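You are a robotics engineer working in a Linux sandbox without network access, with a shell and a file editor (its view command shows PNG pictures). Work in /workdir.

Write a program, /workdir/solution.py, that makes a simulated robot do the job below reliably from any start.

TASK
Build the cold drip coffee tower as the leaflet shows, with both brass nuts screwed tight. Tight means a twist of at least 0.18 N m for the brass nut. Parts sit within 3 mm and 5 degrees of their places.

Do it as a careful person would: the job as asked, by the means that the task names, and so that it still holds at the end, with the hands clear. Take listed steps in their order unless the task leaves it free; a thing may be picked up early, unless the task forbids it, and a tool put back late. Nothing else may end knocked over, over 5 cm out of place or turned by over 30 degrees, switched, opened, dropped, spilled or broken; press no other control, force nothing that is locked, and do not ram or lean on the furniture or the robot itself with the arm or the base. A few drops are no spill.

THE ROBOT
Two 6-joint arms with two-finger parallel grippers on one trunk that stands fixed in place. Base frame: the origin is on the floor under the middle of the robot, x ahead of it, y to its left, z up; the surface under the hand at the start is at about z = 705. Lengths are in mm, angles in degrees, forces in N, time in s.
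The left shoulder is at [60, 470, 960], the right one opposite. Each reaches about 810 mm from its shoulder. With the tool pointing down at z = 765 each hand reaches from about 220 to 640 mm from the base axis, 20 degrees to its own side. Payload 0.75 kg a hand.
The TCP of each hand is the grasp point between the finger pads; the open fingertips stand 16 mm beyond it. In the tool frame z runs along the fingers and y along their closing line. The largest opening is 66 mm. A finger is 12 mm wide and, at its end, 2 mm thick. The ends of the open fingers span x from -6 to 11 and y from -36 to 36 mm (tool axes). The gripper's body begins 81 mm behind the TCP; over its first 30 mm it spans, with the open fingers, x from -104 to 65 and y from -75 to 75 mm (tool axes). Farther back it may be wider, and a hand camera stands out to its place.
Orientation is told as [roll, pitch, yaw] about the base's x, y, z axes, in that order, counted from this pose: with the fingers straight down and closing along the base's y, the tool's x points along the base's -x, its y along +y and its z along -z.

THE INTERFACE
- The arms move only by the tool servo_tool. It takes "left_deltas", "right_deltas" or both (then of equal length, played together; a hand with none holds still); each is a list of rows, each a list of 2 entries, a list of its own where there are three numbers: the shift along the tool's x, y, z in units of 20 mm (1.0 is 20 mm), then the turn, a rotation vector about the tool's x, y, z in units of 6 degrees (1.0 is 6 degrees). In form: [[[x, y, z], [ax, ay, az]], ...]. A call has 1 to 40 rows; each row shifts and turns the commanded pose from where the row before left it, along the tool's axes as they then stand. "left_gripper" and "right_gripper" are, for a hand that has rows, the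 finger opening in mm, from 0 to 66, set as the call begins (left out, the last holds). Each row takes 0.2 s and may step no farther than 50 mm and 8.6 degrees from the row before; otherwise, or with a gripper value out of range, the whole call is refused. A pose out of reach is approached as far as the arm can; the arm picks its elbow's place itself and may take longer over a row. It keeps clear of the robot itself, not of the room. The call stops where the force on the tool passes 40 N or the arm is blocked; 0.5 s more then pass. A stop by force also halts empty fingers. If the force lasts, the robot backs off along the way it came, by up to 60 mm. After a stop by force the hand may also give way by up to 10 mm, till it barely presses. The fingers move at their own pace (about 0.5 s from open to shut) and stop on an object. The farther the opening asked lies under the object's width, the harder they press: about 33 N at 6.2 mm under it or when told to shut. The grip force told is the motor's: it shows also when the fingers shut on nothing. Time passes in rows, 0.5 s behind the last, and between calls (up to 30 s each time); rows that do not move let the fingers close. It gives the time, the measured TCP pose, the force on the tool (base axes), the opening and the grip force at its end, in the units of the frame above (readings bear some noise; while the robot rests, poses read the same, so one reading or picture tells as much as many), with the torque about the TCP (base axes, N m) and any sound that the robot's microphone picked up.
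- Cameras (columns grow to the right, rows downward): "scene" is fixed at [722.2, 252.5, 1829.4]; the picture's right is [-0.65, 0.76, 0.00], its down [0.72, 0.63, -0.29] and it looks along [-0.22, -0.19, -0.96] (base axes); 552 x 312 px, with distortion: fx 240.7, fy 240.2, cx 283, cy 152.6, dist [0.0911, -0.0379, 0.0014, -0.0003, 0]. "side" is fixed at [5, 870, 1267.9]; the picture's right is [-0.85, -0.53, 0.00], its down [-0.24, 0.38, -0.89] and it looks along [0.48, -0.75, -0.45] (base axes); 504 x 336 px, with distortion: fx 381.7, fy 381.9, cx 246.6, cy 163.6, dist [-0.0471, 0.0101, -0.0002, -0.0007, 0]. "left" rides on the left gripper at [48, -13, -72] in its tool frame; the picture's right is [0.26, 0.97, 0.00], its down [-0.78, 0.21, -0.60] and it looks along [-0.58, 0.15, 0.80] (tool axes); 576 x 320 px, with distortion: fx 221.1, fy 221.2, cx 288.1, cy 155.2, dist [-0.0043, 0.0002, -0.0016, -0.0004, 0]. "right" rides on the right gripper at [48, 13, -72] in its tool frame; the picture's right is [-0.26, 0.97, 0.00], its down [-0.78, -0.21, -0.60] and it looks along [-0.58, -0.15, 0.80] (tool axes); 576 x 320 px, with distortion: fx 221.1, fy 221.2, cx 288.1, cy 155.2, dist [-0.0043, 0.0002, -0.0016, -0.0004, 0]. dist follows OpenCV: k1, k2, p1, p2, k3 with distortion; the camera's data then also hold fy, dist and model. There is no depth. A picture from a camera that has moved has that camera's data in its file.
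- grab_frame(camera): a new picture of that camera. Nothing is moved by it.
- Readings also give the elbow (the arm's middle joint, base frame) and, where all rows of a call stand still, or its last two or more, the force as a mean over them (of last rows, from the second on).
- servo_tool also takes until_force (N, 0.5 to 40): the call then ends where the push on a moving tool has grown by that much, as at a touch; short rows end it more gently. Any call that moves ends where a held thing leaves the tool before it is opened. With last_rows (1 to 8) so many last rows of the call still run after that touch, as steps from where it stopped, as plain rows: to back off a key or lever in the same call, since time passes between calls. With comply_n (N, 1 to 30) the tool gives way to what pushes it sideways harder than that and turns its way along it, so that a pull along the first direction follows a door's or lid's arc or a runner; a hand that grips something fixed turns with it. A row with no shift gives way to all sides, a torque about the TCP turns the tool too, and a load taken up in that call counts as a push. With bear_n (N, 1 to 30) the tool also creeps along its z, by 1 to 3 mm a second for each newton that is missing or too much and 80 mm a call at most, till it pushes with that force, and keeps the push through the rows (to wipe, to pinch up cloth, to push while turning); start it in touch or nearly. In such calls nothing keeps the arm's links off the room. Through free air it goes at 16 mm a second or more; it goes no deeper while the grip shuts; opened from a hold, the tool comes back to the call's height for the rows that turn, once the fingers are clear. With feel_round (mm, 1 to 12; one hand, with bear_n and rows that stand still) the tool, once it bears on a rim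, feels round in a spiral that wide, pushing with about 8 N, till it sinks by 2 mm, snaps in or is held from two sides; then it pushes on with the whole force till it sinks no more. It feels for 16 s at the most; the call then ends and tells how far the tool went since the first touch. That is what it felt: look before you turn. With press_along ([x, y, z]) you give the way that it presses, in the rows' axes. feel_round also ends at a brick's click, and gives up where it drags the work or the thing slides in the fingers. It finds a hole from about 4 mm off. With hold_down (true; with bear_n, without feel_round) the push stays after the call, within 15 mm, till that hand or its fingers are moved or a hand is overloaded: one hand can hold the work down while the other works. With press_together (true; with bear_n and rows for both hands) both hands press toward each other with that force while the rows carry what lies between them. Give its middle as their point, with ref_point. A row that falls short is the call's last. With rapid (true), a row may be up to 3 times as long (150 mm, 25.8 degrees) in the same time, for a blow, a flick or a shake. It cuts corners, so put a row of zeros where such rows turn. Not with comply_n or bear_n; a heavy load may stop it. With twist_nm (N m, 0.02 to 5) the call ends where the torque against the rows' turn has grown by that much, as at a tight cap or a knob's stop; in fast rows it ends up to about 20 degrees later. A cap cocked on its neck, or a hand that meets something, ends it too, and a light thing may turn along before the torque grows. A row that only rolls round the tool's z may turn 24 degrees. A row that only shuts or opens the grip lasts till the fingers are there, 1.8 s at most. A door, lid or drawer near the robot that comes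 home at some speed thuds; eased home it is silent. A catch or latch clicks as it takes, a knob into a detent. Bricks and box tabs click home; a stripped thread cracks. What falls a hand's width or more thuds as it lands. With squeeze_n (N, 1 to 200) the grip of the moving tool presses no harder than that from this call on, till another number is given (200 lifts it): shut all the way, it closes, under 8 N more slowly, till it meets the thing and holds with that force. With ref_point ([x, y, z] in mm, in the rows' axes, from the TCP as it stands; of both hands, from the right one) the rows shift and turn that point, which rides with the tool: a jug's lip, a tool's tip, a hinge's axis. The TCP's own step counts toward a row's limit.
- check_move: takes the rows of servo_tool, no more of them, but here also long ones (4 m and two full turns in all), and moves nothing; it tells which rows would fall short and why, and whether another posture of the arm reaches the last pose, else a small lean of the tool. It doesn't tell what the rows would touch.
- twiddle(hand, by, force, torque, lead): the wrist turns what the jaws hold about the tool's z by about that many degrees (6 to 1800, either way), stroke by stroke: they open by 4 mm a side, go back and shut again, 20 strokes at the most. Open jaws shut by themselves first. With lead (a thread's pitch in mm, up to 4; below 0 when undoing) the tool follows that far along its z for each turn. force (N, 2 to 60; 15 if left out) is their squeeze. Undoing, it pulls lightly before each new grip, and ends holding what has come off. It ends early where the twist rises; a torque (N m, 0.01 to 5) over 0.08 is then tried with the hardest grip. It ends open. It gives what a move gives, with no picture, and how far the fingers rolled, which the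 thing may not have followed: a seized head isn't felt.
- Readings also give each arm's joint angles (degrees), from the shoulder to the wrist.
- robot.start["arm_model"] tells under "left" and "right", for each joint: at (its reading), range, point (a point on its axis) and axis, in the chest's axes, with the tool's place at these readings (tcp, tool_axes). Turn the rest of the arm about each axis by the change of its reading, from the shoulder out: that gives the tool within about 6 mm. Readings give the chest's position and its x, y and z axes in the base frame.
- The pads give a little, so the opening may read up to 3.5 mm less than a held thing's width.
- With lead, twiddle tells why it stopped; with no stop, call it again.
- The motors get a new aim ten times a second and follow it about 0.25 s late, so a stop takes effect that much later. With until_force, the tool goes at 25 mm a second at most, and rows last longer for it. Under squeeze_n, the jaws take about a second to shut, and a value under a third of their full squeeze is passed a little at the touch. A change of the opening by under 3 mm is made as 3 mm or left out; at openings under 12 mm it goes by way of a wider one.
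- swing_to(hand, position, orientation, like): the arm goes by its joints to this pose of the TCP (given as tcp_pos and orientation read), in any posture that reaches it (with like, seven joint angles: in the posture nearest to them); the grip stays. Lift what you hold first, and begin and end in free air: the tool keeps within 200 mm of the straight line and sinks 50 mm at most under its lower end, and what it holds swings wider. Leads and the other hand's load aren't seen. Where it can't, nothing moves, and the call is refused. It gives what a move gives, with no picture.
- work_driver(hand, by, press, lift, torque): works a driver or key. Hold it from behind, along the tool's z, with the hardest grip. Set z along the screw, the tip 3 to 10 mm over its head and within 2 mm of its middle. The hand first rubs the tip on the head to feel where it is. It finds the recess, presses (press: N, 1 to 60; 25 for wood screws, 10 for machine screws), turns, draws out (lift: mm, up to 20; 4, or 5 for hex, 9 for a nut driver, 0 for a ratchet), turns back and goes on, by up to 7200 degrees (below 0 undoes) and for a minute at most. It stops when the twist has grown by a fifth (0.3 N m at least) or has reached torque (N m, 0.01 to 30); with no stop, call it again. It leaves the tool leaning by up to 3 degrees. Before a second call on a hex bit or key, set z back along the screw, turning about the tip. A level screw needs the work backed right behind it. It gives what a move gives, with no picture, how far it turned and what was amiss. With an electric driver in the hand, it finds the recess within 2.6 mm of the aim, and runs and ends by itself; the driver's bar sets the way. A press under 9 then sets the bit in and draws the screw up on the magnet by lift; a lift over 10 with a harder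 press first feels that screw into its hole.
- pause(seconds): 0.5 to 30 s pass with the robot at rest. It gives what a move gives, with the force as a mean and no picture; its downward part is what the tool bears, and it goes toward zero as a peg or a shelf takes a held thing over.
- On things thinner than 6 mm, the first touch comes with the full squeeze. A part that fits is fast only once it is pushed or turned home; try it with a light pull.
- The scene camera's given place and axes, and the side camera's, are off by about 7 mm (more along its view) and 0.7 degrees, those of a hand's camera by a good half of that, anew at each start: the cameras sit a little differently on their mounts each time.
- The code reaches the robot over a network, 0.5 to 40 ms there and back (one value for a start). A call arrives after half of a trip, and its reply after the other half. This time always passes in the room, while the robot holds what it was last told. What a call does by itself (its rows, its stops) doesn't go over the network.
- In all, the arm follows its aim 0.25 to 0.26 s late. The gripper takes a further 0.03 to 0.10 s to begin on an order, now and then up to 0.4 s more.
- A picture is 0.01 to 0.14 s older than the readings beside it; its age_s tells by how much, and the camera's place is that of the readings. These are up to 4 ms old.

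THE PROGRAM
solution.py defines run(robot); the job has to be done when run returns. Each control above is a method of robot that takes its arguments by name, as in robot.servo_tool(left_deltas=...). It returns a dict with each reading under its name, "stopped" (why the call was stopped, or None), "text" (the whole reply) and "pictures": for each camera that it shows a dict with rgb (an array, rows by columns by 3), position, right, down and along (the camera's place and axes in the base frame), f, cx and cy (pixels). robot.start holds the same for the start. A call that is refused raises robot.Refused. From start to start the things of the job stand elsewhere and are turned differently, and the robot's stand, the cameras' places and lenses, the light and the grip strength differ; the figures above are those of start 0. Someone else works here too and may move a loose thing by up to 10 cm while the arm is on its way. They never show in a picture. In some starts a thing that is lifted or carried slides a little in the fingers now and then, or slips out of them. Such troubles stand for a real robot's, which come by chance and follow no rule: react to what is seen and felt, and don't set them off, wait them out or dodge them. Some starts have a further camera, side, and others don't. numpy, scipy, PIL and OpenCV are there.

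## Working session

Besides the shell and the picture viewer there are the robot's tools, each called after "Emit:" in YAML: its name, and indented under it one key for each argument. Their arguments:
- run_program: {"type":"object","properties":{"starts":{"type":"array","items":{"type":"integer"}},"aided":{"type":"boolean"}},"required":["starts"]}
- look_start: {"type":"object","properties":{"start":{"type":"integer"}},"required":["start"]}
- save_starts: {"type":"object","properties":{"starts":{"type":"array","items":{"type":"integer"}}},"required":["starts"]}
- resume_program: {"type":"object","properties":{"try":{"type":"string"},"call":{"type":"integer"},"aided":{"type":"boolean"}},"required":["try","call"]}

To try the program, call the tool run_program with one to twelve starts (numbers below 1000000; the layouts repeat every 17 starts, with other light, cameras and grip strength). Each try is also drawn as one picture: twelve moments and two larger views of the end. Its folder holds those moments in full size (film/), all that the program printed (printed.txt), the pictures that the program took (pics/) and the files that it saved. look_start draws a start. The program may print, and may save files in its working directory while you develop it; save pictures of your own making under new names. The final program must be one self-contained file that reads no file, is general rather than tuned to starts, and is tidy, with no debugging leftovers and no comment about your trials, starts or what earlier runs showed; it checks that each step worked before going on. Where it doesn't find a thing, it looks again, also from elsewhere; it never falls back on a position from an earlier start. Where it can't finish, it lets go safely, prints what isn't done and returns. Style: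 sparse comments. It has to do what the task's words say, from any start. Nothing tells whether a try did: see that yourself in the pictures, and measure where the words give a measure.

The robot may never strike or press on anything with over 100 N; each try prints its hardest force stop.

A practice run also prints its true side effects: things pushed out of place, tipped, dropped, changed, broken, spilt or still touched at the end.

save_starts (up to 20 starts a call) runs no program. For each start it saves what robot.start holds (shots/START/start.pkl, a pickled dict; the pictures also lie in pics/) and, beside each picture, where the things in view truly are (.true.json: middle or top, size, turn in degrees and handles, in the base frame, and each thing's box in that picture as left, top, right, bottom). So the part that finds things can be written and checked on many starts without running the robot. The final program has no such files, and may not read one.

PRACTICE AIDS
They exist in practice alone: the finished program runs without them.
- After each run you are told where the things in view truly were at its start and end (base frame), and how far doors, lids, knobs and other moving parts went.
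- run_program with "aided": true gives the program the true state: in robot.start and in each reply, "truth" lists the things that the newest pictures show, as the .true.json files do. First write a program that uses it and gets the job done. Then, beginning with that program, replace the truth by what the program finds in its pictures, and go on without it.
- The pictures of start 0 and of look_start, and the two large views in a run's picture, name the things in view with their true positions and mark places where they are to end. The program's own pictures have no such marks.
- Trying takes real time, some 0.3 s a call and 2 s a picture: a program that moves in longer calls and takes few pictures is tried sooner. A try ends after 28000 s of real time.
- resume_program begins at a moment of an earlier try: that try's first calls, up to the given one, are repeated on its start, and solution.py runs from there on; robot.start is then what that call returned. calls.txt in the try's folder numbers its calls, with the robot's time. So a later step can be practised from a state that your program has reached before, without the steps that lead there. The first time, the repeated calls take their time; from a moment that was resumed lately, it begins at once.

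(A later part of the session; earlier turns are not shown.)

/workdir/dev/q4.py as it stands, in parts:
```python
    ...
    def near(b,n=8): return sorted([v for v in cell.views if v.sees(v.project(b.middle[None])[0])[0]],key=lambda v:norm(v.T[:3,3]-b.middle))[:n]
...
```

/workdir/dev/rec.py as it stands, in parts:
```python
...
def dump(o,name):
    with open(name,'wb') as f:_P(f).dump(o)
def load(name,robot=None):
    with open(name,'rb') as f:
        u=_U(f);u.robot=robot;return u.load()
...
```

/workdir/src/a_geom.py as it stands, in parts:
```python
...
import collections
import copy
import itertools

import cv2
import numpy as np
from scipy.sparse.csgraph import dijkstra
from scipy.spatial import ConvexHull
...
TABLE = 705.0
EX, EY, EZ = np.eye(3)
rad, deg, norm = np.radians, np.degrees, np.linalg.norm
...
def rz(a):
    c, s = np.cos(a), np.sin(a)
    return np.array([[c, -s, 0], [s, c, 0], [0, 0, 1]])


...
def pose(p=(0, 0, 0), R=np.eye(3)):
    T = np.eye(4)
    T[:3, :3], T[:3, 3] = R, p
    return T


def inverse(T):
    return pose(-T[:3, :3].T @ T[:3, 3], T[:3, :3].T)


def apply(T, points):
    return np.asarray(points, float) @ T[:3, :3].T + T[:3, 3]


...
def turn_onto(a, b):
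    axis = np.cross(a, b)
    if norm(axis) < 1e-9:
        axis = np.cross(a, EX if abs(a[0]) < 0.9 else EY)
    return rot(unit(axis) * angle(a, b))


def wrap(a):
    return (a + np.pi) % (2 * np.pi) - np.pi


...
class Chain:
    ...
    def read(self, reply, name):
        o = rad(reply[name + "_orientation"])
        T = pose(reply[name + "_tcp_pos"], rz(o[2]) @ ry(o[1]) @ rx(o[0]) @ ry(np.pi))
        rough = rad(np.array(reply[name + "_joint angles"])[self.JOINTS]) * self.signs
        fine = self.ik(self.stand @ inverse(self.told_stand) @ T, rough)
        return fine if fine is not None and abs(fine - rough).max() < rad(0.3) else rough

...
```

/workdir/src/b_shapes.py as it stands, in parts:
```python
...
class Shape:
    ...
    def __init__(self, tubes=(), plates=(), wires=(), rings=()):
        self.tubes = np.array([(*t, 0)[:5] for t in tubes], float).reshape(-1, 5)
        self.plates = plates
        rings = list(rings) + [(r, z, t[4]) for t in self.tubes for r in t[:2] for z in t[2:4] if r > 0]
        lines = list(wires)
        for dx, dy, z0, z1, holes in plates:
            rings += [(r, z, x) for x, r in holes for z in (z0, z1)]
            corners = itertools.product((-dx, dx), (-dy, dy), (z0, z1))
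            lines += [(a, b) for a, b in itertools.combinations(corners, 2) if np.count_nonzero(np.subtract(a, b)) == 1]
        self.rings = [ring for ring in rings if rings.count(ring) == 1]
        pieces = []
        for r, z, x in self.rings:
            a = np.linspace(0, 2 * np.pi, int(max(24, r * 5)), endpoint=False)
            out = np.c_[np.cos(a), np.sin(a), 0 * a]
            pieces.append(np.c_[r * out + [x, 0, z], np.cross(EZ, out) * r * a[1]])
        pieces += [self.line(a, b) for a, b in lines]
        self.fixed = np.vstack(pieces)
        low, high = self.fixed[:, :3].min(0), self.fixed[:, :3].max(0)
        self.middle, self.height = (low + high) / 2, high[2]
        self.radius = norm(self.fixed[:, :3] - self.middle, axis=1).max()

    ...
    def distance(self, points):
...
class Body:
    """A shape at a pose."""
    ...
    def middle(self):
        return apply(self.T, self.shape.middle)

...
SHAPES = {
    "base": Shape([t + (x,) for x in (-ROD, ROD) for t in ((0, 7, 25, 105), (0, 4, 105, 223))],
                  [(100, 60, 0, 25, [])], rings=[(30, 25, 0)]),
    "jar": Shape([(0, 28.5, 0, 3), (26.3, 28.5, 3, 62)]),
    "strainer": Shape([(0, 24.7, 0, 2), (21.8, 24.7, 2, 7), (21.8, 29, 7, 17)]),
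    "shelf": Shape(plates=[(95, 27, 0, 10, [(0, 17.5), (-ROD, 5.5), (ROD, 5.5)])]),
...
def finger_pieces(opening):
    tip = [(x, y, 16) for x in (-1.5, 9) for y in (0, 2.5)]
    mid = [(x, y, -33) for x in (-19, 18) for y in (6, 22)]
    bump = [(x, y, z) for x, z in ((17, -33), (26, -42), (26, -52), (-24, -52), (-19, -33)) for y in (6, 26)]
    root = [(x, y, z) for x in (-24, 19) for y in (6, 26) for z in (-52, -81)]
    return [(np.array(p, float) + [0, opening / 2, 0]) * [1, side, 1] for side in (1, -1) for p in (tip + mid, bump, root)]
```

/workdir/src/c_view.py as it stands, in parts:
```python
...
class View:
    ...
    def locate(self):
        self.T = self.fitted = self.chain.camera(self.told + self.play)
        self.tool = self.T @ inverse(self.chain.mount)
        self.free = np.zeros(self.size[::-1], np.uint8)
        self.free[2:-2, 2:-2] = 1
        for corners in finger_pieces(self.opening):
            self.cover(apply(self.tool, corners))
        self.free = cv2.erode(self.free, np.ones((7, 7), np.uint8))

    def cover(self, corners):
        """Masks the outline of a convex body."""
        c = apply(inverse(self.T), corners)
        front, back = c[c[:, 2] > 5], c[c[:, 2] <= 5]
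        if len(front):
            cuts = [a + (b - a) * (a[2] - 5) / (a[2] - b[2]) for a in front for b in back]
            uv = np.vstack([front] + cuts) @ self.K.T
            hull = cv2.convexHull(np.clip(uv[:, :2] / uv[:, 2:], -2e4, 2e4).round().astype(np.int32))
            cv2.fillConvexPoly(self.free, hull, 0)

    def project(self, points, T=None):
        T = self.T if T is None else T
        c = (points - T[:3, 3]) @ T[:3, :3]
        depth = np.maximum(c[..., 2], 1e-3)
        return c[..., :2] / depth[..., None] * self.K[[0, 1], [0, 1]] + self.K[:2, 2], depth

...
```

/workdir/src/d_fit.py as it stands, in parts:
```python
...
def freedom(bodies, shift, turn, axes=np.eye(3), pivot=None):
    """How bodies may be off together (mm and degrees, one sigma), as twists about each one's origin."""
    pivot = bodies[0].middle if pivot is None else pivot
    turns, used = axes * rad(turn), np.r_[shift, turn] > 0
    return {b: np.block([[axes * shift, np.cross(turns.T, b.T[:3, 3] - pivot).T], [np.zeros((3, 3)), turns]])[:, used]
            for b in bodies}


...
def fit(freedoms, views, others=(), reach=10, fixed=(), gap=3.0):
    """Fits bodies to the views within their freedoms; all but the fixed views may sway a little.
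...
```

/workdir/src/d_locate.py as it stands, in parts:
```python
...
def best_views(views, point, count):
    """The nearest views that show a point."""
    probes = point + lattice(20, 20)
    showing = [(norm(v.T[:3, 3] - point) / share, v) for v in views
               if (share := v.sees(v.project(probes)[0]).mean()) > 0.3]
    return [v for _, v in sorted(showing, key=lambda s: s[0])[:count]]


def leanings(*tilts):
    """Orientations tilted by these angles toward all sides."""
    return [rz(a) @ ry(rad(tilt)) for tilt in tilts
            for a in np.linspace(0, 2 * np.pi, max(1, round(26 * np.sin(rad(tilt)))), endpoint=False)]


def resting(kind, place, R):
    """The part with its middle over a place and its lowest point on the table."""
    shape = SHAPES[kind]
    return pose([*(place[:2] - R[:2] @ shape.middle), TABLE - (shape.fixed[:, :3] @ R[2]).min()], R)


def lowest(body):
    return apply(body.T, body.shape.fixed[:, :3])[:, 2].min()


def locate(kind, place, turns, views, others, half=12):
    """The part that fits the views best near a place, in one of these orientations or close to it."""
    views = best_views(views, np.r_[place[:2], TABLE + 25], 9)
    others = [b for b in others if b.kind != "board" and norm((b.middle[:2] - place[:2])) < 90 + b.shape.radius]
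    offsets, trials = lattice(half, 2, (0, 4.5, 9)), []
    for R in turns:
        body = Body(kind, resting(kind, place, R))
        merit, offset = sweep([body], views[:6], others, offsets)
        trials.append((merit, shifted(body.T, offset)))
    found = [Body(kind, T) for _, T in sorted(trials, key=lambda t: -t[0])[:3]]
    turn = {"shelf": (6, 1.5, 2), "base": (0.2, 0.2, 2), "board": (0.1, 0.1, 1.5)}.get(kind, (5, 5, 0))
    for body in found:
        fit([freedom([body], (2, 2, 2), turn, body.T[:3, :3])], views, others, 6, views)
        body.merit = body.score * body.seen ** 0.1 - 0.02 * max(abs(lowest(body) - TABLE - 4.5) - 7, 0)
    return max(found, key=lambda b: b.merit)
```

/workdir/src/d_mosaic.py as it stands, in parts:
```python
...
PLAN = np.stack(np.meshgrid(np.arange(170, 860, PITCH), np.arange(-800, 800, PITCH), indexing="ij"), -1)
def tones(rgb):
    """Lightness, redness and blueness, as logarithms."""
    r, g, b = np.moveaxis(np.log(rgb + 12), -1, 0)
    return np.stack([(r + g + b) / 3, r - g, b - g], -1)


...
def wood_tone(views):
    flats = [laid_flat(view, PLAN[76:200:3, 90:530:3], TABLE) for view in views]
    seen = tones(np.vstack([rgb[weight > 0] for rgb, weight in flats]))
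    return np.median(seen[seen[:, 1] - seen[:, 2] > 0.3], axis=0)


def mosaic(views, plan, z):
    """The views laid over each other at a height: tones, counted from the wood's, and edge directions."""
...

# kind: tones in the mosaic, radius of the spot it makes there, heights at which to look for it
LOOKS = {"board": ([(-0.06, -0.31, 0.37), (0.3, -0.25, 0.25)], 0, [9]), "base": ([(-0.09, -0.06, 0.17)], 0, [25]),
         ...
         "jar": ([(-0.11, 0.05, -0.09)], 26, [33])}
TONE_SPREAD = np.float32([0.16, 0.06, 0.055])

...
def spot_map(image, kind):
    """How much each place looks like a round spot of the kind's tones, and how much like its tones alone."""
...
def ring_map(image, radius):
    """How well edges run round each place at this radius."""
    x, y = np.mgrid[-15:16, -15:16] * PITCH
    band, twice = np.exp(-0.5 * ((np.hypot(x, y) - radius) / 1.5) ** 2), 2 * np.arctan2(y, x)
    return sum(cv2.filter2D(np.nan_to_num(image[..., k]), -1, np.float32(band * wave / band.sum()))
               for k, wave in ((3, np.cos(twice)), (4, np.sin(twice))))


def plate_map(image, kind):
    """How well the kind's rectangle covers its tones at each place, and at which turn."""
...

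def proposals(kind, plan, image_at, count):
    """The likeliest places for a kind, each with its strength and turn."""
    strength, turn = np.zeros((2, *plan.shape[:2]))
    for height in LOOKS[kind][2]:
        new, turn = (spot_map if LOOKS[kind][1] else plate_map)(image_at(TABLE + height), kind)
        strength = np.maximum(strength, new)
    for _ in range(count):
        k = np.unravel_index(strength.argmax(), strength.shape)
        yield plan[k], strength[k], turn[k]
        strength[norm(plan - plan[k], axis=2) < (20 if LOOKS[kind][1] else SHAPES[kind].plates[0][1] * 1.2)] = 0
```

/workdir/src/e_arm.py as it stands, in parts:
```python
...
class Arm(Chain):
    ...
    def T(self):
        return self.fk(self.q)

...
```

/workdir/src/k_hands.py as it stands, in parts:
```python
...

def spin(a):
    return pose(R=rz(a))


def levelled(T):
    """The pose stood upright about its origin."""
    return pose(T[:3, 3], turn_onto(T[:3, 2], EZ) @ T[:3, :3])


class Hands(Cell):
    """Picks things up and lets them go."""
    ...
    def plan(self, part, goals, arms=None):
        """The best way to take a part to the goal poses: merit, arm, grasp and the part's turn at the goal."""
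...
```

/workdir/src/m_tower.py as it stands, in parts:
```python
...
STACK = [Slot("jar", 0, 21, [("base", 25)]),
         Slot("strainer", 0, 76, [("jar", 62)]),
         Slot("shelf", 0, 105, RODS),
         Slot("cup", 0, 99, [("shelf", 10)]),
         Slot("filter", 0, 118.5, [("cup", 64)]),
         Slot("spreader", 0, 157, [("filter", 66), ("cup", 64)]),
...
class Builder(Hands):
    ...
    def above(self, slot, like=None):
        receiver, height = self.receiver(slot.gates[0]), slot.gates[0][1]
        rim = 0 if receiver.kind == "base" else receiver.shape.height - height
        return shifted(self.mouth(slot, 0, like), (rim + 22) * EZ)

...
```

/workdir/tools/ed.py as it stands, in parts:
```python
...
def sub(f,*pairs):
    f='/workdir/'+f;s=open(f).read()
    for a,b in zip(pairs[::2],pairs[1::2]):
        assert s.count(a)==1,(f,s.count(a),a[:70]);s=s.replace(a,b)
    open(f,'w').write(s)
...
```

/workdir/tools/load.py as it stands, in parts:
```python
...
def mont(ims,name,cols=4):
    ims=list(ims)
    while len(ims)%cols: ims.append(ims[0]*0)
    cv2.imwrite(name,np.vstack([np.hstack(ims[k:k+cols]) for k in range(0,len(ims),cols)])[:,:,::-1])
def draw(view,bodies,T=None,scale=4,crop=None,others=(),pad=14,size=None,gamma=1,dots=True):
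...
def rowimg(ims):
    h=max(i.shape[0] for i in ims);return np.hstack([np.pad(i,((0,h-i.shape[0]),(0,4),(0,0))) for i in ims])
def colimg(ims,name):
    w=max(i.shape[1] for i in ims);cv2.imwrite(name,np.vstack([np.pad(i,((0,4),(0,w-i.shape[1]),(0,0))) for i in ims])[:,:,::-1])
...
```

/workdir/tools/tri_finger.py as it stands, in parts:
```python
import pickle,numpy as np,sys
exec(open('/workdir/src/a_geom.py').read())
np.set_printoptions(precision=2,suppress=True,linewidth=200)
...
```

```bash
cd /workdir; cat tools/ed.py; python - <<'E'
exec(open('tools/ed.py').read())
s=open('src/d_mosaic.py').read()
s=s[:s.index('def proposals')]
a=s.index('# kind: tones in the mosaic');b=s.index('TONE_SPREAD = ')
s=s[:a]+'''# kind: its tones in the mosaic, the radius of its spot, the heights of that spot, the heights of its rim
LOOKS = {"board": ([(-0.06, -0.31, 0.37), (0.3, -0.25, 0.25)], 0, [9], []),
         "base": ([(-0.09, -0.06, 0.17)], 0, [25], []),
         "tank": ([(0.04, -0.48, 0.59)], 27.5, [33], [71, 80]),
         "cup": ([(0, -0.59, 0.07)], 26, [33], [62, 71]),
         "jar": ([(-0.11, 0.05, -0.09)], 27.5, [33], [62, 71]),
         "lid": ([(-0.75, -0.28, 0.3)], 28, [17], [12, 17, 25]),
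         "spreader": ([(0.46, -0.29, 0.33)], 27, [17], [17, 25]),
         "strainer": ([(0.05, -0.28, 0.31)], 27, [17], [17, 25]),
         "filter": ([(0.1, -0.26, 0.31)], 23, [9], [4, 12]),
         "shelf": ([(-0.06, -0.07, 0.17)], 0, [17], []),
         "sleeve": ([(-0.27, -0.02, -0.36)], 9, [60, 12], []),
         "valve": ([(-0.2, -0.02, -0.3)], 6, [95, 12], []),
         "nut": ([(-0.25, -0.06, -0.41)], 13.5, [17], [17, 25])}
'''+s[b:]
s+='''def proposals(kind, plan, image_at, taken):
    """The likeliest places for a kind, each with its turn, away from the bodies that have taken theirs."""
    _, radius, heights, rims = LOOKS[kind]
    if radius:
        strength, like = np.max([spot_map(image_at(z), kind) for z in heights], axis=0)
        turn = 0 * like
        if rims:
            strength = 0.25 * strength + np.max([ring_map(image_at(z), radius) for z in rims], axis=0).clip(0) * like ** 0.5
    else:
        strength, turn = plate_map(image_at(heights[0]), kind)
    while True:
        k = np.unravel_index(strength.argmax(), strength.shape)
        if strength[k] <= 0.01:
            return
        strength[norm(plan - plan[k], axis=2) < (18 if radius else SHAPES[kind].plates[0][1] * 1.2)] = 0
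        if not any(covers(b, plan[k]) for b in taken if b.kind != "board" or kind == "board"):
            yield plan[k], turn[k]


def covers(body, place):
    """Whether a place lies within the body's outline, seen from above."""
    corners = apply(body.T, body.shape.fixed[::3, :3])[:, :2]
    return cv2.pointPolygonTest(cv2.convexHull(np.float32(corners)), tuple(map(float, place[:2])), False) > 0


def clashes(a, b):
    return a.shape.distance(apply(inverse(a.T) @ b.T, b.shape.fixed[::3, :3])).min() < -5 or \\
        norm(a.middle - b.middle) < 12


def stood_up(body, views, others):
    """The body standing level on the table or a board, if that fits the pictures as well."""
    if body.tilt > rad(16):
        return body
    raised = body.kind not in ("base", "board") and any(covers(b, body.middle) for b in others if b.kind == "board")
    level = Body(body.kind, pose([*body.middle[:2], TABLE + 9 * raised], levelled(body.T)[:3, :3]))
    views = best_views(views, body.middle, 9)
    fit([freedom([level], (1.5, 1.5, 1.2), (0, 0, 1.0 * bool(body.shape.plates)))], views, near(body, others), 6, views)
    level.merit = body.merit
    return level if level.score > body.score - 0.025 else body


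def search(kind, plan, image_at, views, others, count):
    """The bodies of a kind that fit the pictures best, as many as wanted and found."""
    places = list(itertools.islice(proposals(kind, plan, image_at, others), 2 * count + 3))
    found = []
    for turns in (leanings(0, 12, 24), leanings(38, 52, 66, 80, 94, 180)):
        for place, turn in places:
            if not any(b.score > SURE and covers(b, place) for b in found):
                found.append(locate(kind, place, [rz(turn)] if SHAPES[kind].plates else turns, views, others))
        best = []
        for body in sorted(found, key=lambda b: -b.merit):
            if not any(clashes(b, body) for b in best + others if (b.kind == "board") == (kind == "board")):
                best.append(body)
        best = best[:count]
        if SHAPES[kind].plates or len(best) == count and best[-1].score > SURE:
            break
    search.log.append((kind, [round(b.score, 2) for b in best], sorted([round(b.score, 2) for b in found if b not in best and not any(norm(b.middle - c.middle) < 30 for c in best)])[-1:]))  # DEV
    return [b for b in best if b.score > UNSURE]


search.log = []  # DEV
SURE, UNSURE = 0.55, 0.42


def find(kinds, views, known, plan=PLAN):
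    """Finds things of these kinds among the known ones."""
    image_at = functools.cache(lambda z: mosaic(views, plan, TABLE + z))
    found = []
    for kind in LOOKS:
        if kind in kinds:
            found += search(kind, plan, image_at, views, known + found, kinds.count(kind))
    for k, body in enumerate(found):
        others = known + found[:k] + found[k + 1:]
        found[k] = stood_up(locate(body.kind, body.middle, [body.T[:3, :3]], views, others, 4), views, others)
    return found
'''
open('src/d_mosaic.py','w').write(s)
sub('src/a_geom.py','import copy\n','import copy\nimport functools\n')
sub('src/k_hands.py','''def spin(a):
    return pose(R=rz(a))


def levelled(T):
    """The pose stood upright about its origin."""
    return pose(T[:3, 3], turn_onto(T[:3, 2], EZ) @ T[:3, :3])


''','')
sub('src/a_geom.py','def wrap(a):','''def spin(a):
    return pose(R=rz(a))


def levelled(T):
    """The pose stood upright about its origin."""
    return pose(T[:3, 3], turn_onto(T[:3, 2], EZ) @ T[:3, :3])


def wrap(a):''')
sub('src/d_locate.py','''def locate(kind''','''def near(body, others):
    return [b for b in others if b.kind != "board" and norm((b.middle - body.middle)[:2]) < 90 + b.shape.radius]


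def locate(kind''','''    others = [b for b in others if b.kind != "board" and norm((b.middle[:2] - place[:2])) < 90 + b.shape.radius]
''','''    others = near(Body(kind, resting(kind, place, turns[0])), others)
''')
E
cat > tools/tfind.py <<'E'
exec(open('tools/load.py').read())
KINDS=['board']*2+['base']+[s.kind for s in STACK]
for s in map(int,sys.argv[1:]):
    cell=load(f'ck/cal{s}.pkl');B=load(f'ck/true{s}.pkl');t0=time.time();search.log=[]
    for a in cell.arms:a.wood=wood_tone([v for v in cell.views if v.chain is a])
    F=find(KINDS,cell.views,[]);o=f'{s}: {len(F)} {time.time()-t0:.0f}s';dump(F,f'ck/found{s}.pkl')
    for b,t in zip(B,cell.TR):
        c=[f for f in F if f.kind==b.kind]
        if not c:o+=f' MISSING {b.kind}';continue
        f=min(c,key=lambda f:norm(f.middle-b.middle));e=norm(f.middle-b.middle);dt=deg(f.tilt)-t['tilt']
        if e>2.5 or abs(dt)>3:o+=f" {b.kind}[e{e:.0f} t{t['tilt']}{dt:+.0f} s{f.score:.2f}]"
    print(o,'| low:',[l for l in search.log if not l[1] or min(l[1])<max(l[2]+[.4])+.12],flush=True)
E
(python tools/tfind.py 0 2 4 6 8 10 12 14 16 > /tmp/a.txt 2>&1 &); timeout 570 python tools/tfind.py 1 3 5 7 9 11 13 15 2>&1 | sed 's/np.float64//g'; sleep 5; sed 's/np.float64//g' /tmp/a.txt
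```

```text
import re
def sub(f,*pairs):
    f='/workdir/'+f;s=open(f).read()
    for a,b in zip(pairs[::2],pairs[1::2]):
        assert s.count(a)==1,(f,s.count(a),a[:70]);s=s.replace(a,b)
    open(f,'w').write(s)
def put(f,name,new,indent=4):
    "replace def/method by name"
    f='/workdir/'+f;s=open(f).read();p=' '*indent
    m=re.search(rf'^{p}def {name}\(.*?(?=^ {{0,{indent}}}\S|\Z)',s,re.S|re.M);assert m,name
    old=m.group(0);tail=old[len(old.rstrip('\n')):]
    s=s[:m.start()]+(new.strip('\n')+tail if new.strip() else '')+s[m.end():]
    open(f,'w').write(s)
1: 17 22s | low: [('board', [(0.7), (0.67)], [(0.59)])]
3: 17 21s lid[e0 t19+4 s0.71] | low: [('tank', [(0.63)], [(0.52)])]
5: 17 23s | low: [('lid', [(0.73)], [(0.72)])]
7: 17 23s | low: []
9: 17 23s | low: [('board', [(0.7), (0.65)], [(0.55)]), ('lid', [(0.8)], [(0.72)])]
11: 17 22s | low: [('lid', [(0.78)], [(0.76)])]
13: 17 22s lid[e0 t23+3 s0.69] | low: [('nut', [(0.79), (0.59)], [(0.5)])]
15: 17 22s | low: [('tank', [(0.61)], [(0.5)]), ('lid', [(0.74)], [(0.72)])]
0: 17 23s shelf[e0 t0+3 s0.81] | low: []
2: 17 21s | low: [('lid', [(0.76)], [(0.73)])]
4: 17 21s lid[e0 t15+3 s0.72] | low: [('lid', [(0.71)], [(0.69)])]
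6: 17 28s cup[e3 t90+0 s0.53] | low: [('lid', [(0.79)], [(0.72)])]
8: 17 23s | low: [('jar', [(0.6)], [(0.49)])]
10: 17 29s jar[e490 t0+94 s0.70] cup[e1 t90-4 s0.54] spreader[e0 t21-9 s0.83] | low: [('board', [(0.73), (0.65)], [(0.56)])]
12: 17 23s lid[e0 t14+4 s0.66] nut[e0 t0+6 s0.69] | low: [('board', [(0.66), (0.64)], [(0.53)]), ('jar', [(0.55)], [(0.46)])]
```

```bash
cd /workdir; python - <<'E'
exec(open('tools/ed.py').read())
sub('src/d_mosaic.py','''        turn = 0 * like
''','''        turn = 0 * like
''','''        strength, turn = plate_map(image_at(heights[0]), kind)
''','''        strength, turn = plate_map(image_at(heights[0]), kind)
        like = strength.copy()
''','yield plan[k], turn[k]','yield plan[k], turn[k], like[k]',
'''each with its turn, away from the bodies that have taken theirs''','''each with its turn and likeness, away from the bodies that have taken theirs''',
'''        for place, turn in places:
            if not any(b.score > SURE and covers(b, place) for b in found):
                found.append(locate(kind, place, [rz(turn)] if SHAPES[kind].plates else turns, views, others))
''','''        for place, turn, like in places:
            if not any(b.merit > SURE and covers(b, place) for b in found):
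                found.append(locate(kind, place, [rz(turn)] if SHAPES[kind].plates else turns, views, others))
                found[-1].merit += 0.6 * like
''','best[-1].score > SURE','best[-1].merit > SURE','b.score > UNSURE','b.merit > UNSURE','SURE, UNSURE = 0.55, 0.42','SURE, UNSURE = 1.35, 1.0',
'[round(b.score, 2) for b in best], sorted([round(b.score, 2) for','[round(b.merit, 2) for b in best], sorted([round(b.merit, 2) for')
sub('tools/tfind.py','''print(o,'| low:',[l for l in search.log if not l[1] or min(l[1])<max(l[2]+[.4])+.12],flush=True)''',
'''print(o,'|',*[f'{l[0][:3]} {min(l[1]+[9]):.2f}/{max(l[2]+[0]):.2f}' for l in search.log],flush=True)''')
E
(python tools/tfind.py 0 2 4 6 8 10 12 14 16 > /tmp/a.txt 2>&1 &); timeout 570 python tools/tfind.py 1 3 5 7 9 11 13 15 2>&1 | sed 's/np.float64//g'; sleep 25; sed 's/np.float64//g' /tmp/a.txt
```

```text
1: 17 27s | boa 1.70/1.48 bas 1.92/1.11 tan 1.72/0.00 cup 1.65/0.00 jar 1.76/1.08 lid 1.86/0.86 spr 2.06/1.34 str 2.09/1.44 fil 1.85/1.36 she 1.97/1.07 sle 1.78/1.11 val 1.61/1.17 nut 1.75/0.83
3: 17 21s lid[e0 t19+4 s0.71] | boa 1.84/1.29 bas 1.85/0.93 tan 1.47/1.02 cup 1.70/0.67 jar 1.68/1.34 lid 1.53/0.00 spr 2.01/1.31 str 2.18/1.44 fil 2.01/1.14 she 2.06/1.21 sle 1.83/1.21 val 1.68/1.17 nut 1.66/0.70
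5: 17 22s | boa 1.76/1.26 bas 1.87/0.80 tan 1.61/0.85 cup 1.64/0.68 jar 1.62/1.03 lid 1.88/1.36 spr 1.97/1.29 str 2.11/1.38 fil 2.02/1.15 she 1.94/1.00 sle 1.76/1.11 val 1.66/1.29 nut 1.82/0.60
7: 17 19s | boa 1.86/1.21 bas 1.88/0.85 tan 1.63/0.72 cup 1.63/0.66 jar 1.53/1.15 lid 2.01/1.29 spr 2.03/1.34 str 2.10/1.40 fil 1.93/1.15 she 2.06/0.95 sle 1.68/1.17 val 1.77/1.19 nut 1.42/0.55
9: 17 20s | boa 1.71/1.18 bas 1.90/0.87 tan 1.93/1.05 cup 1.92/0.00 jar 1.65/1.26 lid 2.06/1.38 spr 2.06/1.35 str 2.15/1.40 fil 2.00/1.24 she 1.74/1.20 sle 1.75/1.23 val 1.73/1.29 nut 1.80/0.66
11: 17 20s | boa 1.92/1.38 bas 1.89/0.82 tan 1.78/0.87 cup 1.67/1.06 jar 1.70/1.29 lid 2.07/1.40 spr 2.09/1.35 str 2.12/1.48 fil 2.00/1.24 she 1.91/1.05 sle 1.79/1.20 val 1.72/1.23 nut 1.85/0.96
13: 17 21s lid[e0 t23+3 s0.69] nut[e3 t41-26 s0.52] | boa 2.00/1.15 bas 1.90/0.90 tan 1.87/0.00 cup 1.88/0.00 jar 1.71/1.23 lid 1.57/0.00 spr 1.94/1.29 str 2.17/1.38 fil 2.02/1.03 she 2.06/1.07 sle 1.76/1.16 val 1.67/1.20 nut 1.43/0.82
15: 17 20s | boa 1.86/1.28 bas 1.92/0.90 tan 1.65/0.97 cup 1.79/0.00 jar 1.69/1.29 lid 1.82/1.34 spr 1.95/1.38 str 2.11/1.12 fil 1.75/1.13 she 2.04/1.21 sle 1.82/1.11 val 1.70/1.10 nut 1.62/0.63
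0: 17 28s shelf[e0 t0+3 s0.81] | boa 1.95/0.96 bas 1.87/0.91 tan 1.75/0.87 cup 1.85/0.47 jar 1.67/1.25 lid 1.98/0.76 spr 2.07/1.51 str 1.80/1.40 fil 1.98/1.15 she 1.98/1.04 sle 1.59/1.20 val 1.58/1.10 nut 1.67/0.77
2: 17 21s | boa 1.80/1.10 bas 1.89/0.99 tan 1.50/0.84 cup 1.73/0.00 jar 1.79/1.39 lid 1.82/1.36 spr 2.07/1.26 str 2.09/1.32 fil 2.04/1.21 she 1.98/1.25 sle 1.68/1.08 val 1.70/1.15 nut 1.47/1.00
4: 17 20s lid[e0 t15+3 s0.72] | boa 1.83/1.47 bas 1.86/0.88 tan 1.73/1.02 cup 1.93/0.00 jar 1.83/1.15 lid 1.56/1.33 spr 2.08/1.26 str 1.96/1.51 fil 2.05/1.02 she 1.96/1.30 sle 1.71/1.20 val 1.72/1.11 nut 1.74/0.88
6: 17 20s cup[e3 t90+0 s0.54] | boa 1.78/1.34 bas 1.86/0.69 tan 1.83/0.00 cup 1.45/0.52 jar 1.53/1.06 lid 2.03/1.38 spr 2.05/1.26 str 2.11/1.21 fil 1.60/1.18 she 1.92/0.00 sle 1.75/1.20 val 1.60/1.21 nut 1.67/0.90
8: 17 20s | boa 2.02/1.36 bas 1.91/0.96 tan 1.79/0.00 cup 1.69/0.63 jar 1.74/1.31 lid 1.93/0.77 spr 2.05/1.43 str 2.17/1.38 fil 1.89/1.17 she 2.05/1.12 sle 1.78/1.31 val 1.63/1.29 nut 1.93/1.00
10: 17 26s jar[e490 t0+94 s0.69] cup[e1 t90-4 s0.53] spreader[e0 t21-9 s0.83] | boa 1.83/1.07 bas 1.76/0.80 tan 1.74/0.77 cup 1.37/0.59 jar 1.56/1.33 lid 2.05/0.00 spr 2.07/1.39 str 1.98/1.32 fil 2.00/1.10 she 1.83/0.94 sle 1.77/1.20 val 1.76/1.18 nut 1.74/1.01
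12: 17 21s lid[e0 t14+4 s0.66] nut[e0 t0+6 s0.70] | boa 1.57/1.33 bas 1.83/0.77 tan 1.80/0.00 cup 1.81/0.00 jar 1.66/1.03 lid 1.36/0.82 spr 2.06/1.33 str 2.11/1.31 fil 1.84/1.06 she 1.85/0.76 sle 1.64/1.22 val 1.56/1.14 nut 1.59/0.91
14: 17 21s | boa 1.94/1.41 bas 1.84/0.88 tan 1.77/0.00 cup 1.75/0.00 jar 1.78/1.06 lid 2.11/0.87 spr 1.74/1.29 str 2.07/1.34 fil 1.85/1.34 she 2.09/0.74 sle 1.67/1.15 val 1.70/1.07 nut 1.53/0.71
```

```bash
cd /workdir; rm -f v/*.png; python - <<'E'
exec(open('tools/load.py').read())
cell=load('ck/cal10.pkl');F=load('ck/found10.pkl');B=load('ck/true10.pkl')
for a in cell.arms:a.wood=wood_tone([v for v in cell.views if v.chain is a])
j=[f for f in F if f.kind=='jar'][0];t=[f for f in B if f.kind=='jar'][0];print(j.middle,t.middle,j.score,j.seen,t.score,t.seen)
ims=[draw(v,[b],crop=True,size=250,pad=25) for b in (j,t) for v in best_views(cell.views,b.middle,5)]
m=mosaic(cell.views,PLAN,TABLE+33);im=np.nan_to_num(m[...,:3])+cell.arms[0].wood
g=im[...,0]-(im[...,1]+im[...,2])/3;rgb=np.clip(np.exp(np.dstack([g+im[...,1],g,g+im[...,2]]))-12,0,255).astype(np.uint8)[::-1,::-1]
colimg([rowimg(ims[:5]),rowimg(ims[5:]),cv2.resize(rgb,None,fx=2,fy=2)],'v/a.png')
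E
```

```text
[721.36 658.28 735.04] [644.38 174.66 735.47] 0.6929361813375964 118 0.5292717352590014 728
```

View /workdir/v/a.png

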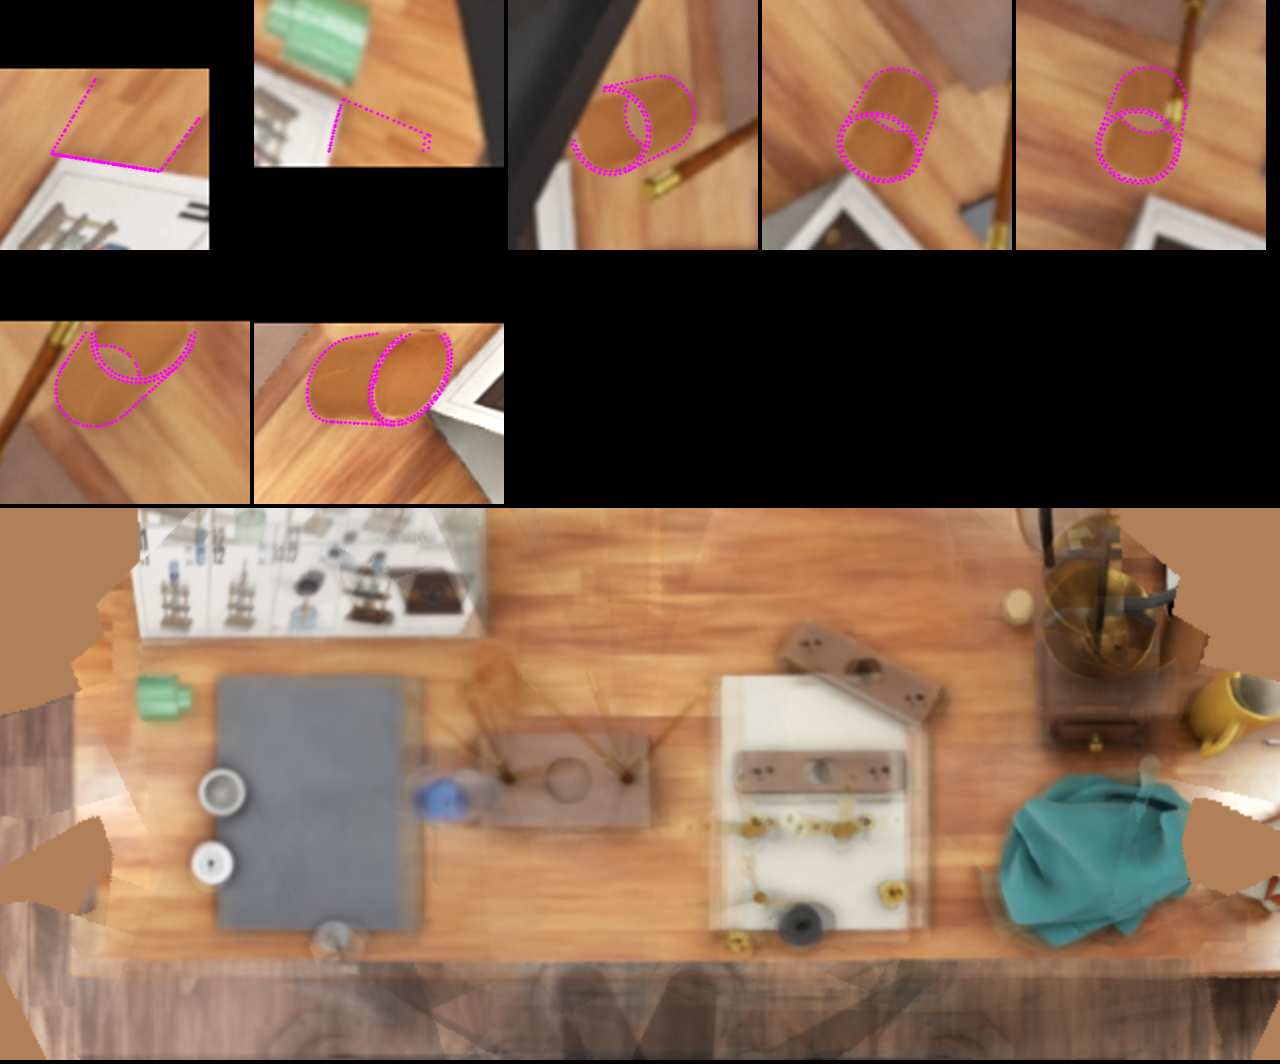

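```bash
cd /workdir; python - <<'E'
exec(open('tools/ed.py').read())
sub('src/d_locate.py','body.merit = body.score * body.seen ** 0.1 - 0.02 * max(abs(lowest(body) - TABLE - 4.5) - 7, 0)',
 'afloat = max(abs(lowest(body) - TABLE - 4.5) - 7, 0)\n        body.merit = body.score * body.seen ** 1.1 / (body.seen + 40) - 0.02 * afloat - 0.06 * (body.tilt > 1)')
sub('src/d_mosaic.py','SURE, UNSURE = 1.35, 1.0','SURE, UNSURE = 1.4, 1.0')
open('src/f_room.py','a').write('''

class Clutter:
    """Whatever stands on the table besides the known things, carved out of the air by the pictures."""

    STEP = 10.0

    def __init__(self, views, things):
        plan = PLAN[::4, ::4]
        heights = TABLE + self.STEP * np.arange(36)
        cells = np.stack(np.broadcast_arrays(plan[..., :1], plan[..., 1:], heights), -1)
        clear, shown, wood = np.zeros((3, *cells.shape[:3]))
        for view in views:
            tint = tones(cv2.GaussianBlur(view.smooth, (0, 0), 1.2)) - view.chain.wood
            bare = np.uint8((abs(tint[..., 1:]) < [0.15, 0.2]).all(2) & (tint[..., 0] > -0.7))
            known = bare.copy()
            for body in things:
                mark_outline(known, view, apply(body.T, body.shape.fixed[::5, :3]), 1)
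            uv, depth = view.project(cells)
            sees = view.sees(uv) & (depth > 60)
            u, v = uv[sees].round().astype(int).T
            shown += sees
            wood[sees] += bare[v, u]
            clear[sees] += cv2.dilate(known, np.ones((3, 3)))[v, u]
        top = cv2.morphologyEx(np.uint8(wood[..., 0] > 0.6 * shown[..., 0]), cv2.MORPH_OPEN, np.ones((5, 5)))
        front = np.flatnonzero(top.sum(1) > 25)[0] + 3
        solid = (clear <= 0.2 * shown) & (shown > 0)
        solid[:front] = False
        solid = np.cumprod(solid[..., 1:], axis=2) > 0
        self.tops = cv2.morphologyEx(np.uint8(solid.sum(2)), cv2.MORPH_OPEN, np.ones((2, 2)), anchor=(0, 0))
        self.field = distance_transform_edt(np.arange(len(heights)) >= self.tops[..., None] + (self.tops[..., None] > 0), self.STEP) - self.STEP
        self.corner, self.middle, self.radius = cells[0, 0, 0], cells.mean((0, 1, 2)), 2000
        self.debug = top, front

    def distance(self, points):
        at = (points - self.corner) / self.STEP
        inside = np.clip(at, 0, np.array(self.field.shape) - 1)
        return np.hypot(map_coordinates(self.field, inside.T, order=1).clip(0), self.STEP * norm(at - inside, axis=1))
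''')
sub('src/a_geom.py','from scipy.sparse','from scipy.ndimage import distance_transform_edt, map_coordinates\nfrom scipy.sparse')
sub('src/c_view.py','''        for corners in finger_pieces(self.opening):
            self.cover(apply(self.tool, corners))
''','''        for corners in finger_pieces(self.opening):
            self.paint(self.free, apply(self.tool, corners), 0)
''','''    def cover(self, corners):
        """Masks the outline of a convex body."""''','''    def paint(self, mask, corners, value):
        """Fills the outline of a convex body."""''','cv2.fillConvexPoly(self.free, hull, 0)','cv2.fillConvexPoly(mask, hull, value)')
sub('src/f_room.py','mark_outline(known, view, apply(body.T, body.shape.fixed[::5, :3]), 1)','view.paint(known, apply(body.T, body.shape.corners), 1)')
sub('src/b_shapes.py','''        low, high = self.fixed''','''        self.corners = self.fixed[ConvexHull(self.fixed[:, :3], qhull_options="QJ").vertices, :3]
        low, high = self.fixed''')
E
cat > /tmp/t.py <<'E'
exec(open('tools/load.py').read())
print({k:len(s.corners) for k,s in SHAPES.items()})
ims=[]
for s in (0,4,6,10,12,13):
    cell=load(f'ck/cal{s}.pkl');B=load(f'ck/true{s}.pkl')
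    for a in cell.arms:a.wood=wood_tone([v for v in cell.views if v.chain is a])
    t0=time.time();C=Clutter(cell.views,B);print(time.time()-t0,C.debug[1]*10+170)
    m=mosaic(cell.views,PLAN,TABLE+5);im=np.nan_to_num(m[...,:3])+cell.arms[0].wood
    g=im[...,0]-(im[...,1]+im[...,2])/3;rgb=np.clip(np.exp(np.dstack([g+im[...,1],g,g+im[...,2]]))-12,0,255).astype(np.uint8)
    h=cv2.resize(C.tops,rgb.shape[1::-1],interpolation=cv2.INTER_NEAREST);col=cv2.applyColorMap(h*7,cv2.COLORMAP_JET)[...,::-1]
    rgb[h>0]=(0.3*rgb+0.7*col)[h>0];ims.append(rgb[::-1,::-1])
mont(ims,'v/a.png',2)
E
python /tmp/t.py
```

```text
{'base': 167, 'jar': 288, 'strainer': 415, 'shelf': 124, 'cup': 358, 'filter': 254, 'spreader': 386, 'sleeve': 96, 'nut': 185, 'tank': 372, 'valve': 126, 'lid': 409, 'board': 170}
0.8612837791442871 200
0.7640752792358398 200
0.7155530452728271 200
0.7180266380310059 200
0.8271045684814453 200
0.8392050266265869 200
```

View /workdir/v/a.png

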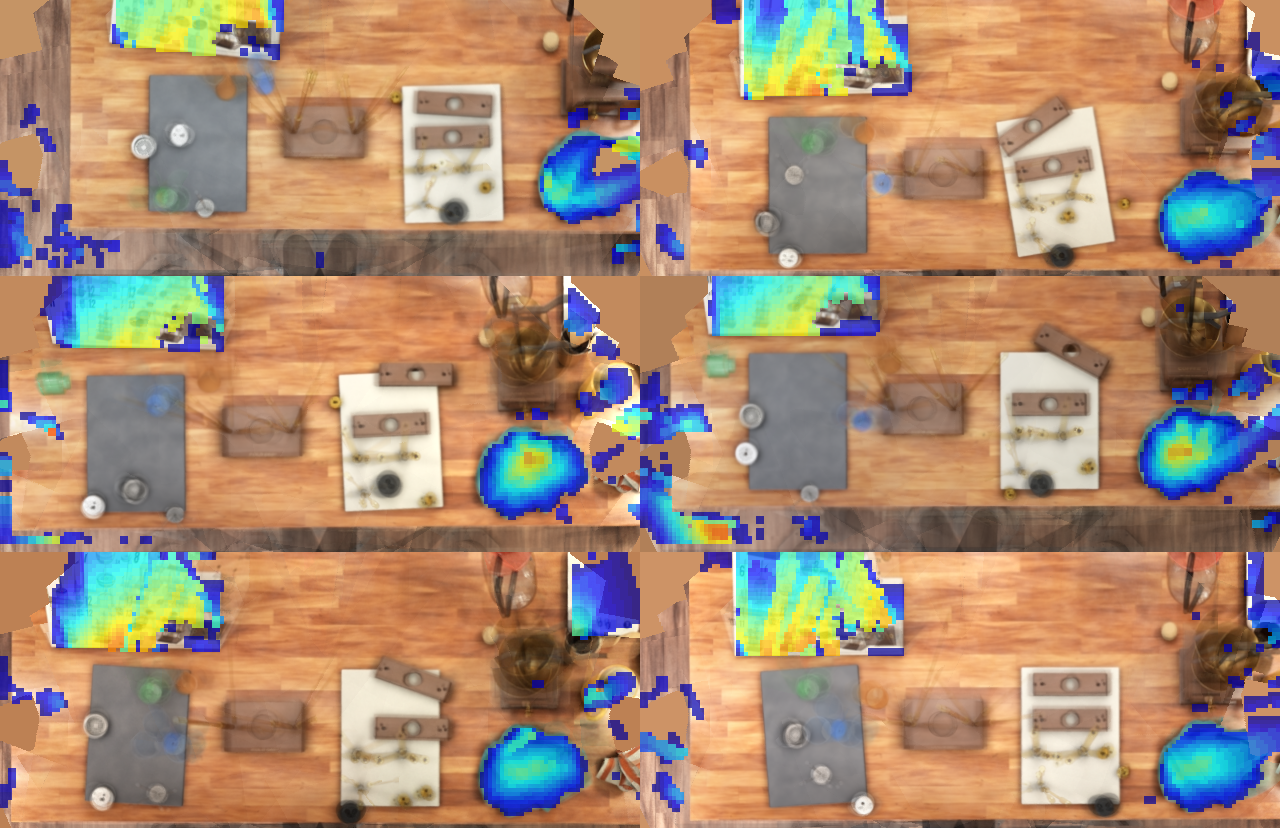

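```bash
cd /workdir; python - <<'E'
exec(open('tools/ed.py').read())
s=open('src/f_room.py').read();s=s[:s.index('class Clutter')]+'''class Clutter:
    """Whatever stands on the table besides the known things, carved out of the air by the pictures."""

    STEP = 10.0

    def __init__(self, views, things):
        plan, heights = PLAN[::4, ::4], TABLE + self.STEP * np.arange(32)
        cells = np.stack(np.broadcast_arrays(plan[..., :1], plan[..., 1:], heights), -1)
        clear, shown = np.zeros((2, *cells.shape[:3]))
        for view in views:
            tint = tones(cv2.GaussianBlur(view.smooth, (0, 0), 1.2)) - view.chain.wood
            known = np.uint8((abs(tint[..., 1:]) < [0.15, 0.2]).all(2) & (tint[..., 0] > -0.45))
            for body in things:
                view.paint(known, apply(body.T, body.shape.corners), 1)
            uv, depth = view.project(cells)
            sees = view.sees(uv) & (depth > 60)
            u, v = uv[sees].round().astype(int).T
            shown += sees
            clear[sees] += cv2.dilate(known, np.ones((3, 3)))[v, u]
        solid = (clear <= 0.2 * shown) & (shown > 0) & (shown[..., :1] > 2)
        solid &= cells[..., 0] > min(b.middle[0] for b in things) + 30
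        tops = np.uint8(np.cumprod(solid[..., 1:], axis=2).sum(2))
        for step, size in ((cv2.MORPH_OPEN, 3), (cv2.MORPH_CLOSE, 9), (cv2.MORPH_OPEN, 7)):
            tops = cv2.morphologyEx(tops, step, np.ones((size, size)))
        self.tops = tops  # DEV
        self.field = distance_transform_edt(np.arange(len(heights)) >= tops[..., None], self.STEP)
        self.corner, self.middle, self.radius = cells[0, 0, 0], cells.mean((0, 1, 2)), 2000
        self.field[...] = np.minimum(self.field, 200)

    def distance(self, points):
        at = (points - self.corner) / self.STEP
        inside = np.clip(at, 0, np.array(self.field.shape) - 1)
        return np.hypot(map_coordinates(self.field, inside.T, order=1), self.STEP * norm(at - inside, axis=1))
'''
s=s.replace("        self.field[...] = np.minimum(self.field, 200)\n","")
open('src/f_room.py','w').write(s)
sub('src/b_shapes.py','self.fixed[ConvexHull(self.fixed[:, :3], qhull_options="QJ").vertices, :3]','self.fixed[ConvexHull(self.fixed[:, :3], qhull_options="QJ").vertices, :3]')
sub('src/d_mosaic.py','corners = apply(body.T, body.shape.fixed[::3, :3])[:, :2]','corners = apply(body.T, body.shape.corners)[:, :2]')
sub('src/d_locate.py','(shape.fixed[:, :3] @ R[2]).min()','(shape.corners @ R[2]).min()','apply(body.T, body.shape.fixed[:, :3])[:, 2].min()','apply(body.T, body.shape.corners)[:, 2].min()')
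E
sed -i 's/,C.debug\[1\]\*10+170//' /tmp/t.py; python /tmp/t.py
```

```text
{'base': 167, 'jar': 288, 'strainer': 415, 'shelf': 124, 'cup': 358, 'filter': 254, 'spreader': 386, 'sleeve': 96, 'nut': 185, 'tank': 372, 'valve': 126, 'lid': 409, 'board': 170}
0.8109030723571777
0.7516603469848633
0.6955273151397705
0.7122228145599365
0.670687198638916
0.6255691051483154
```

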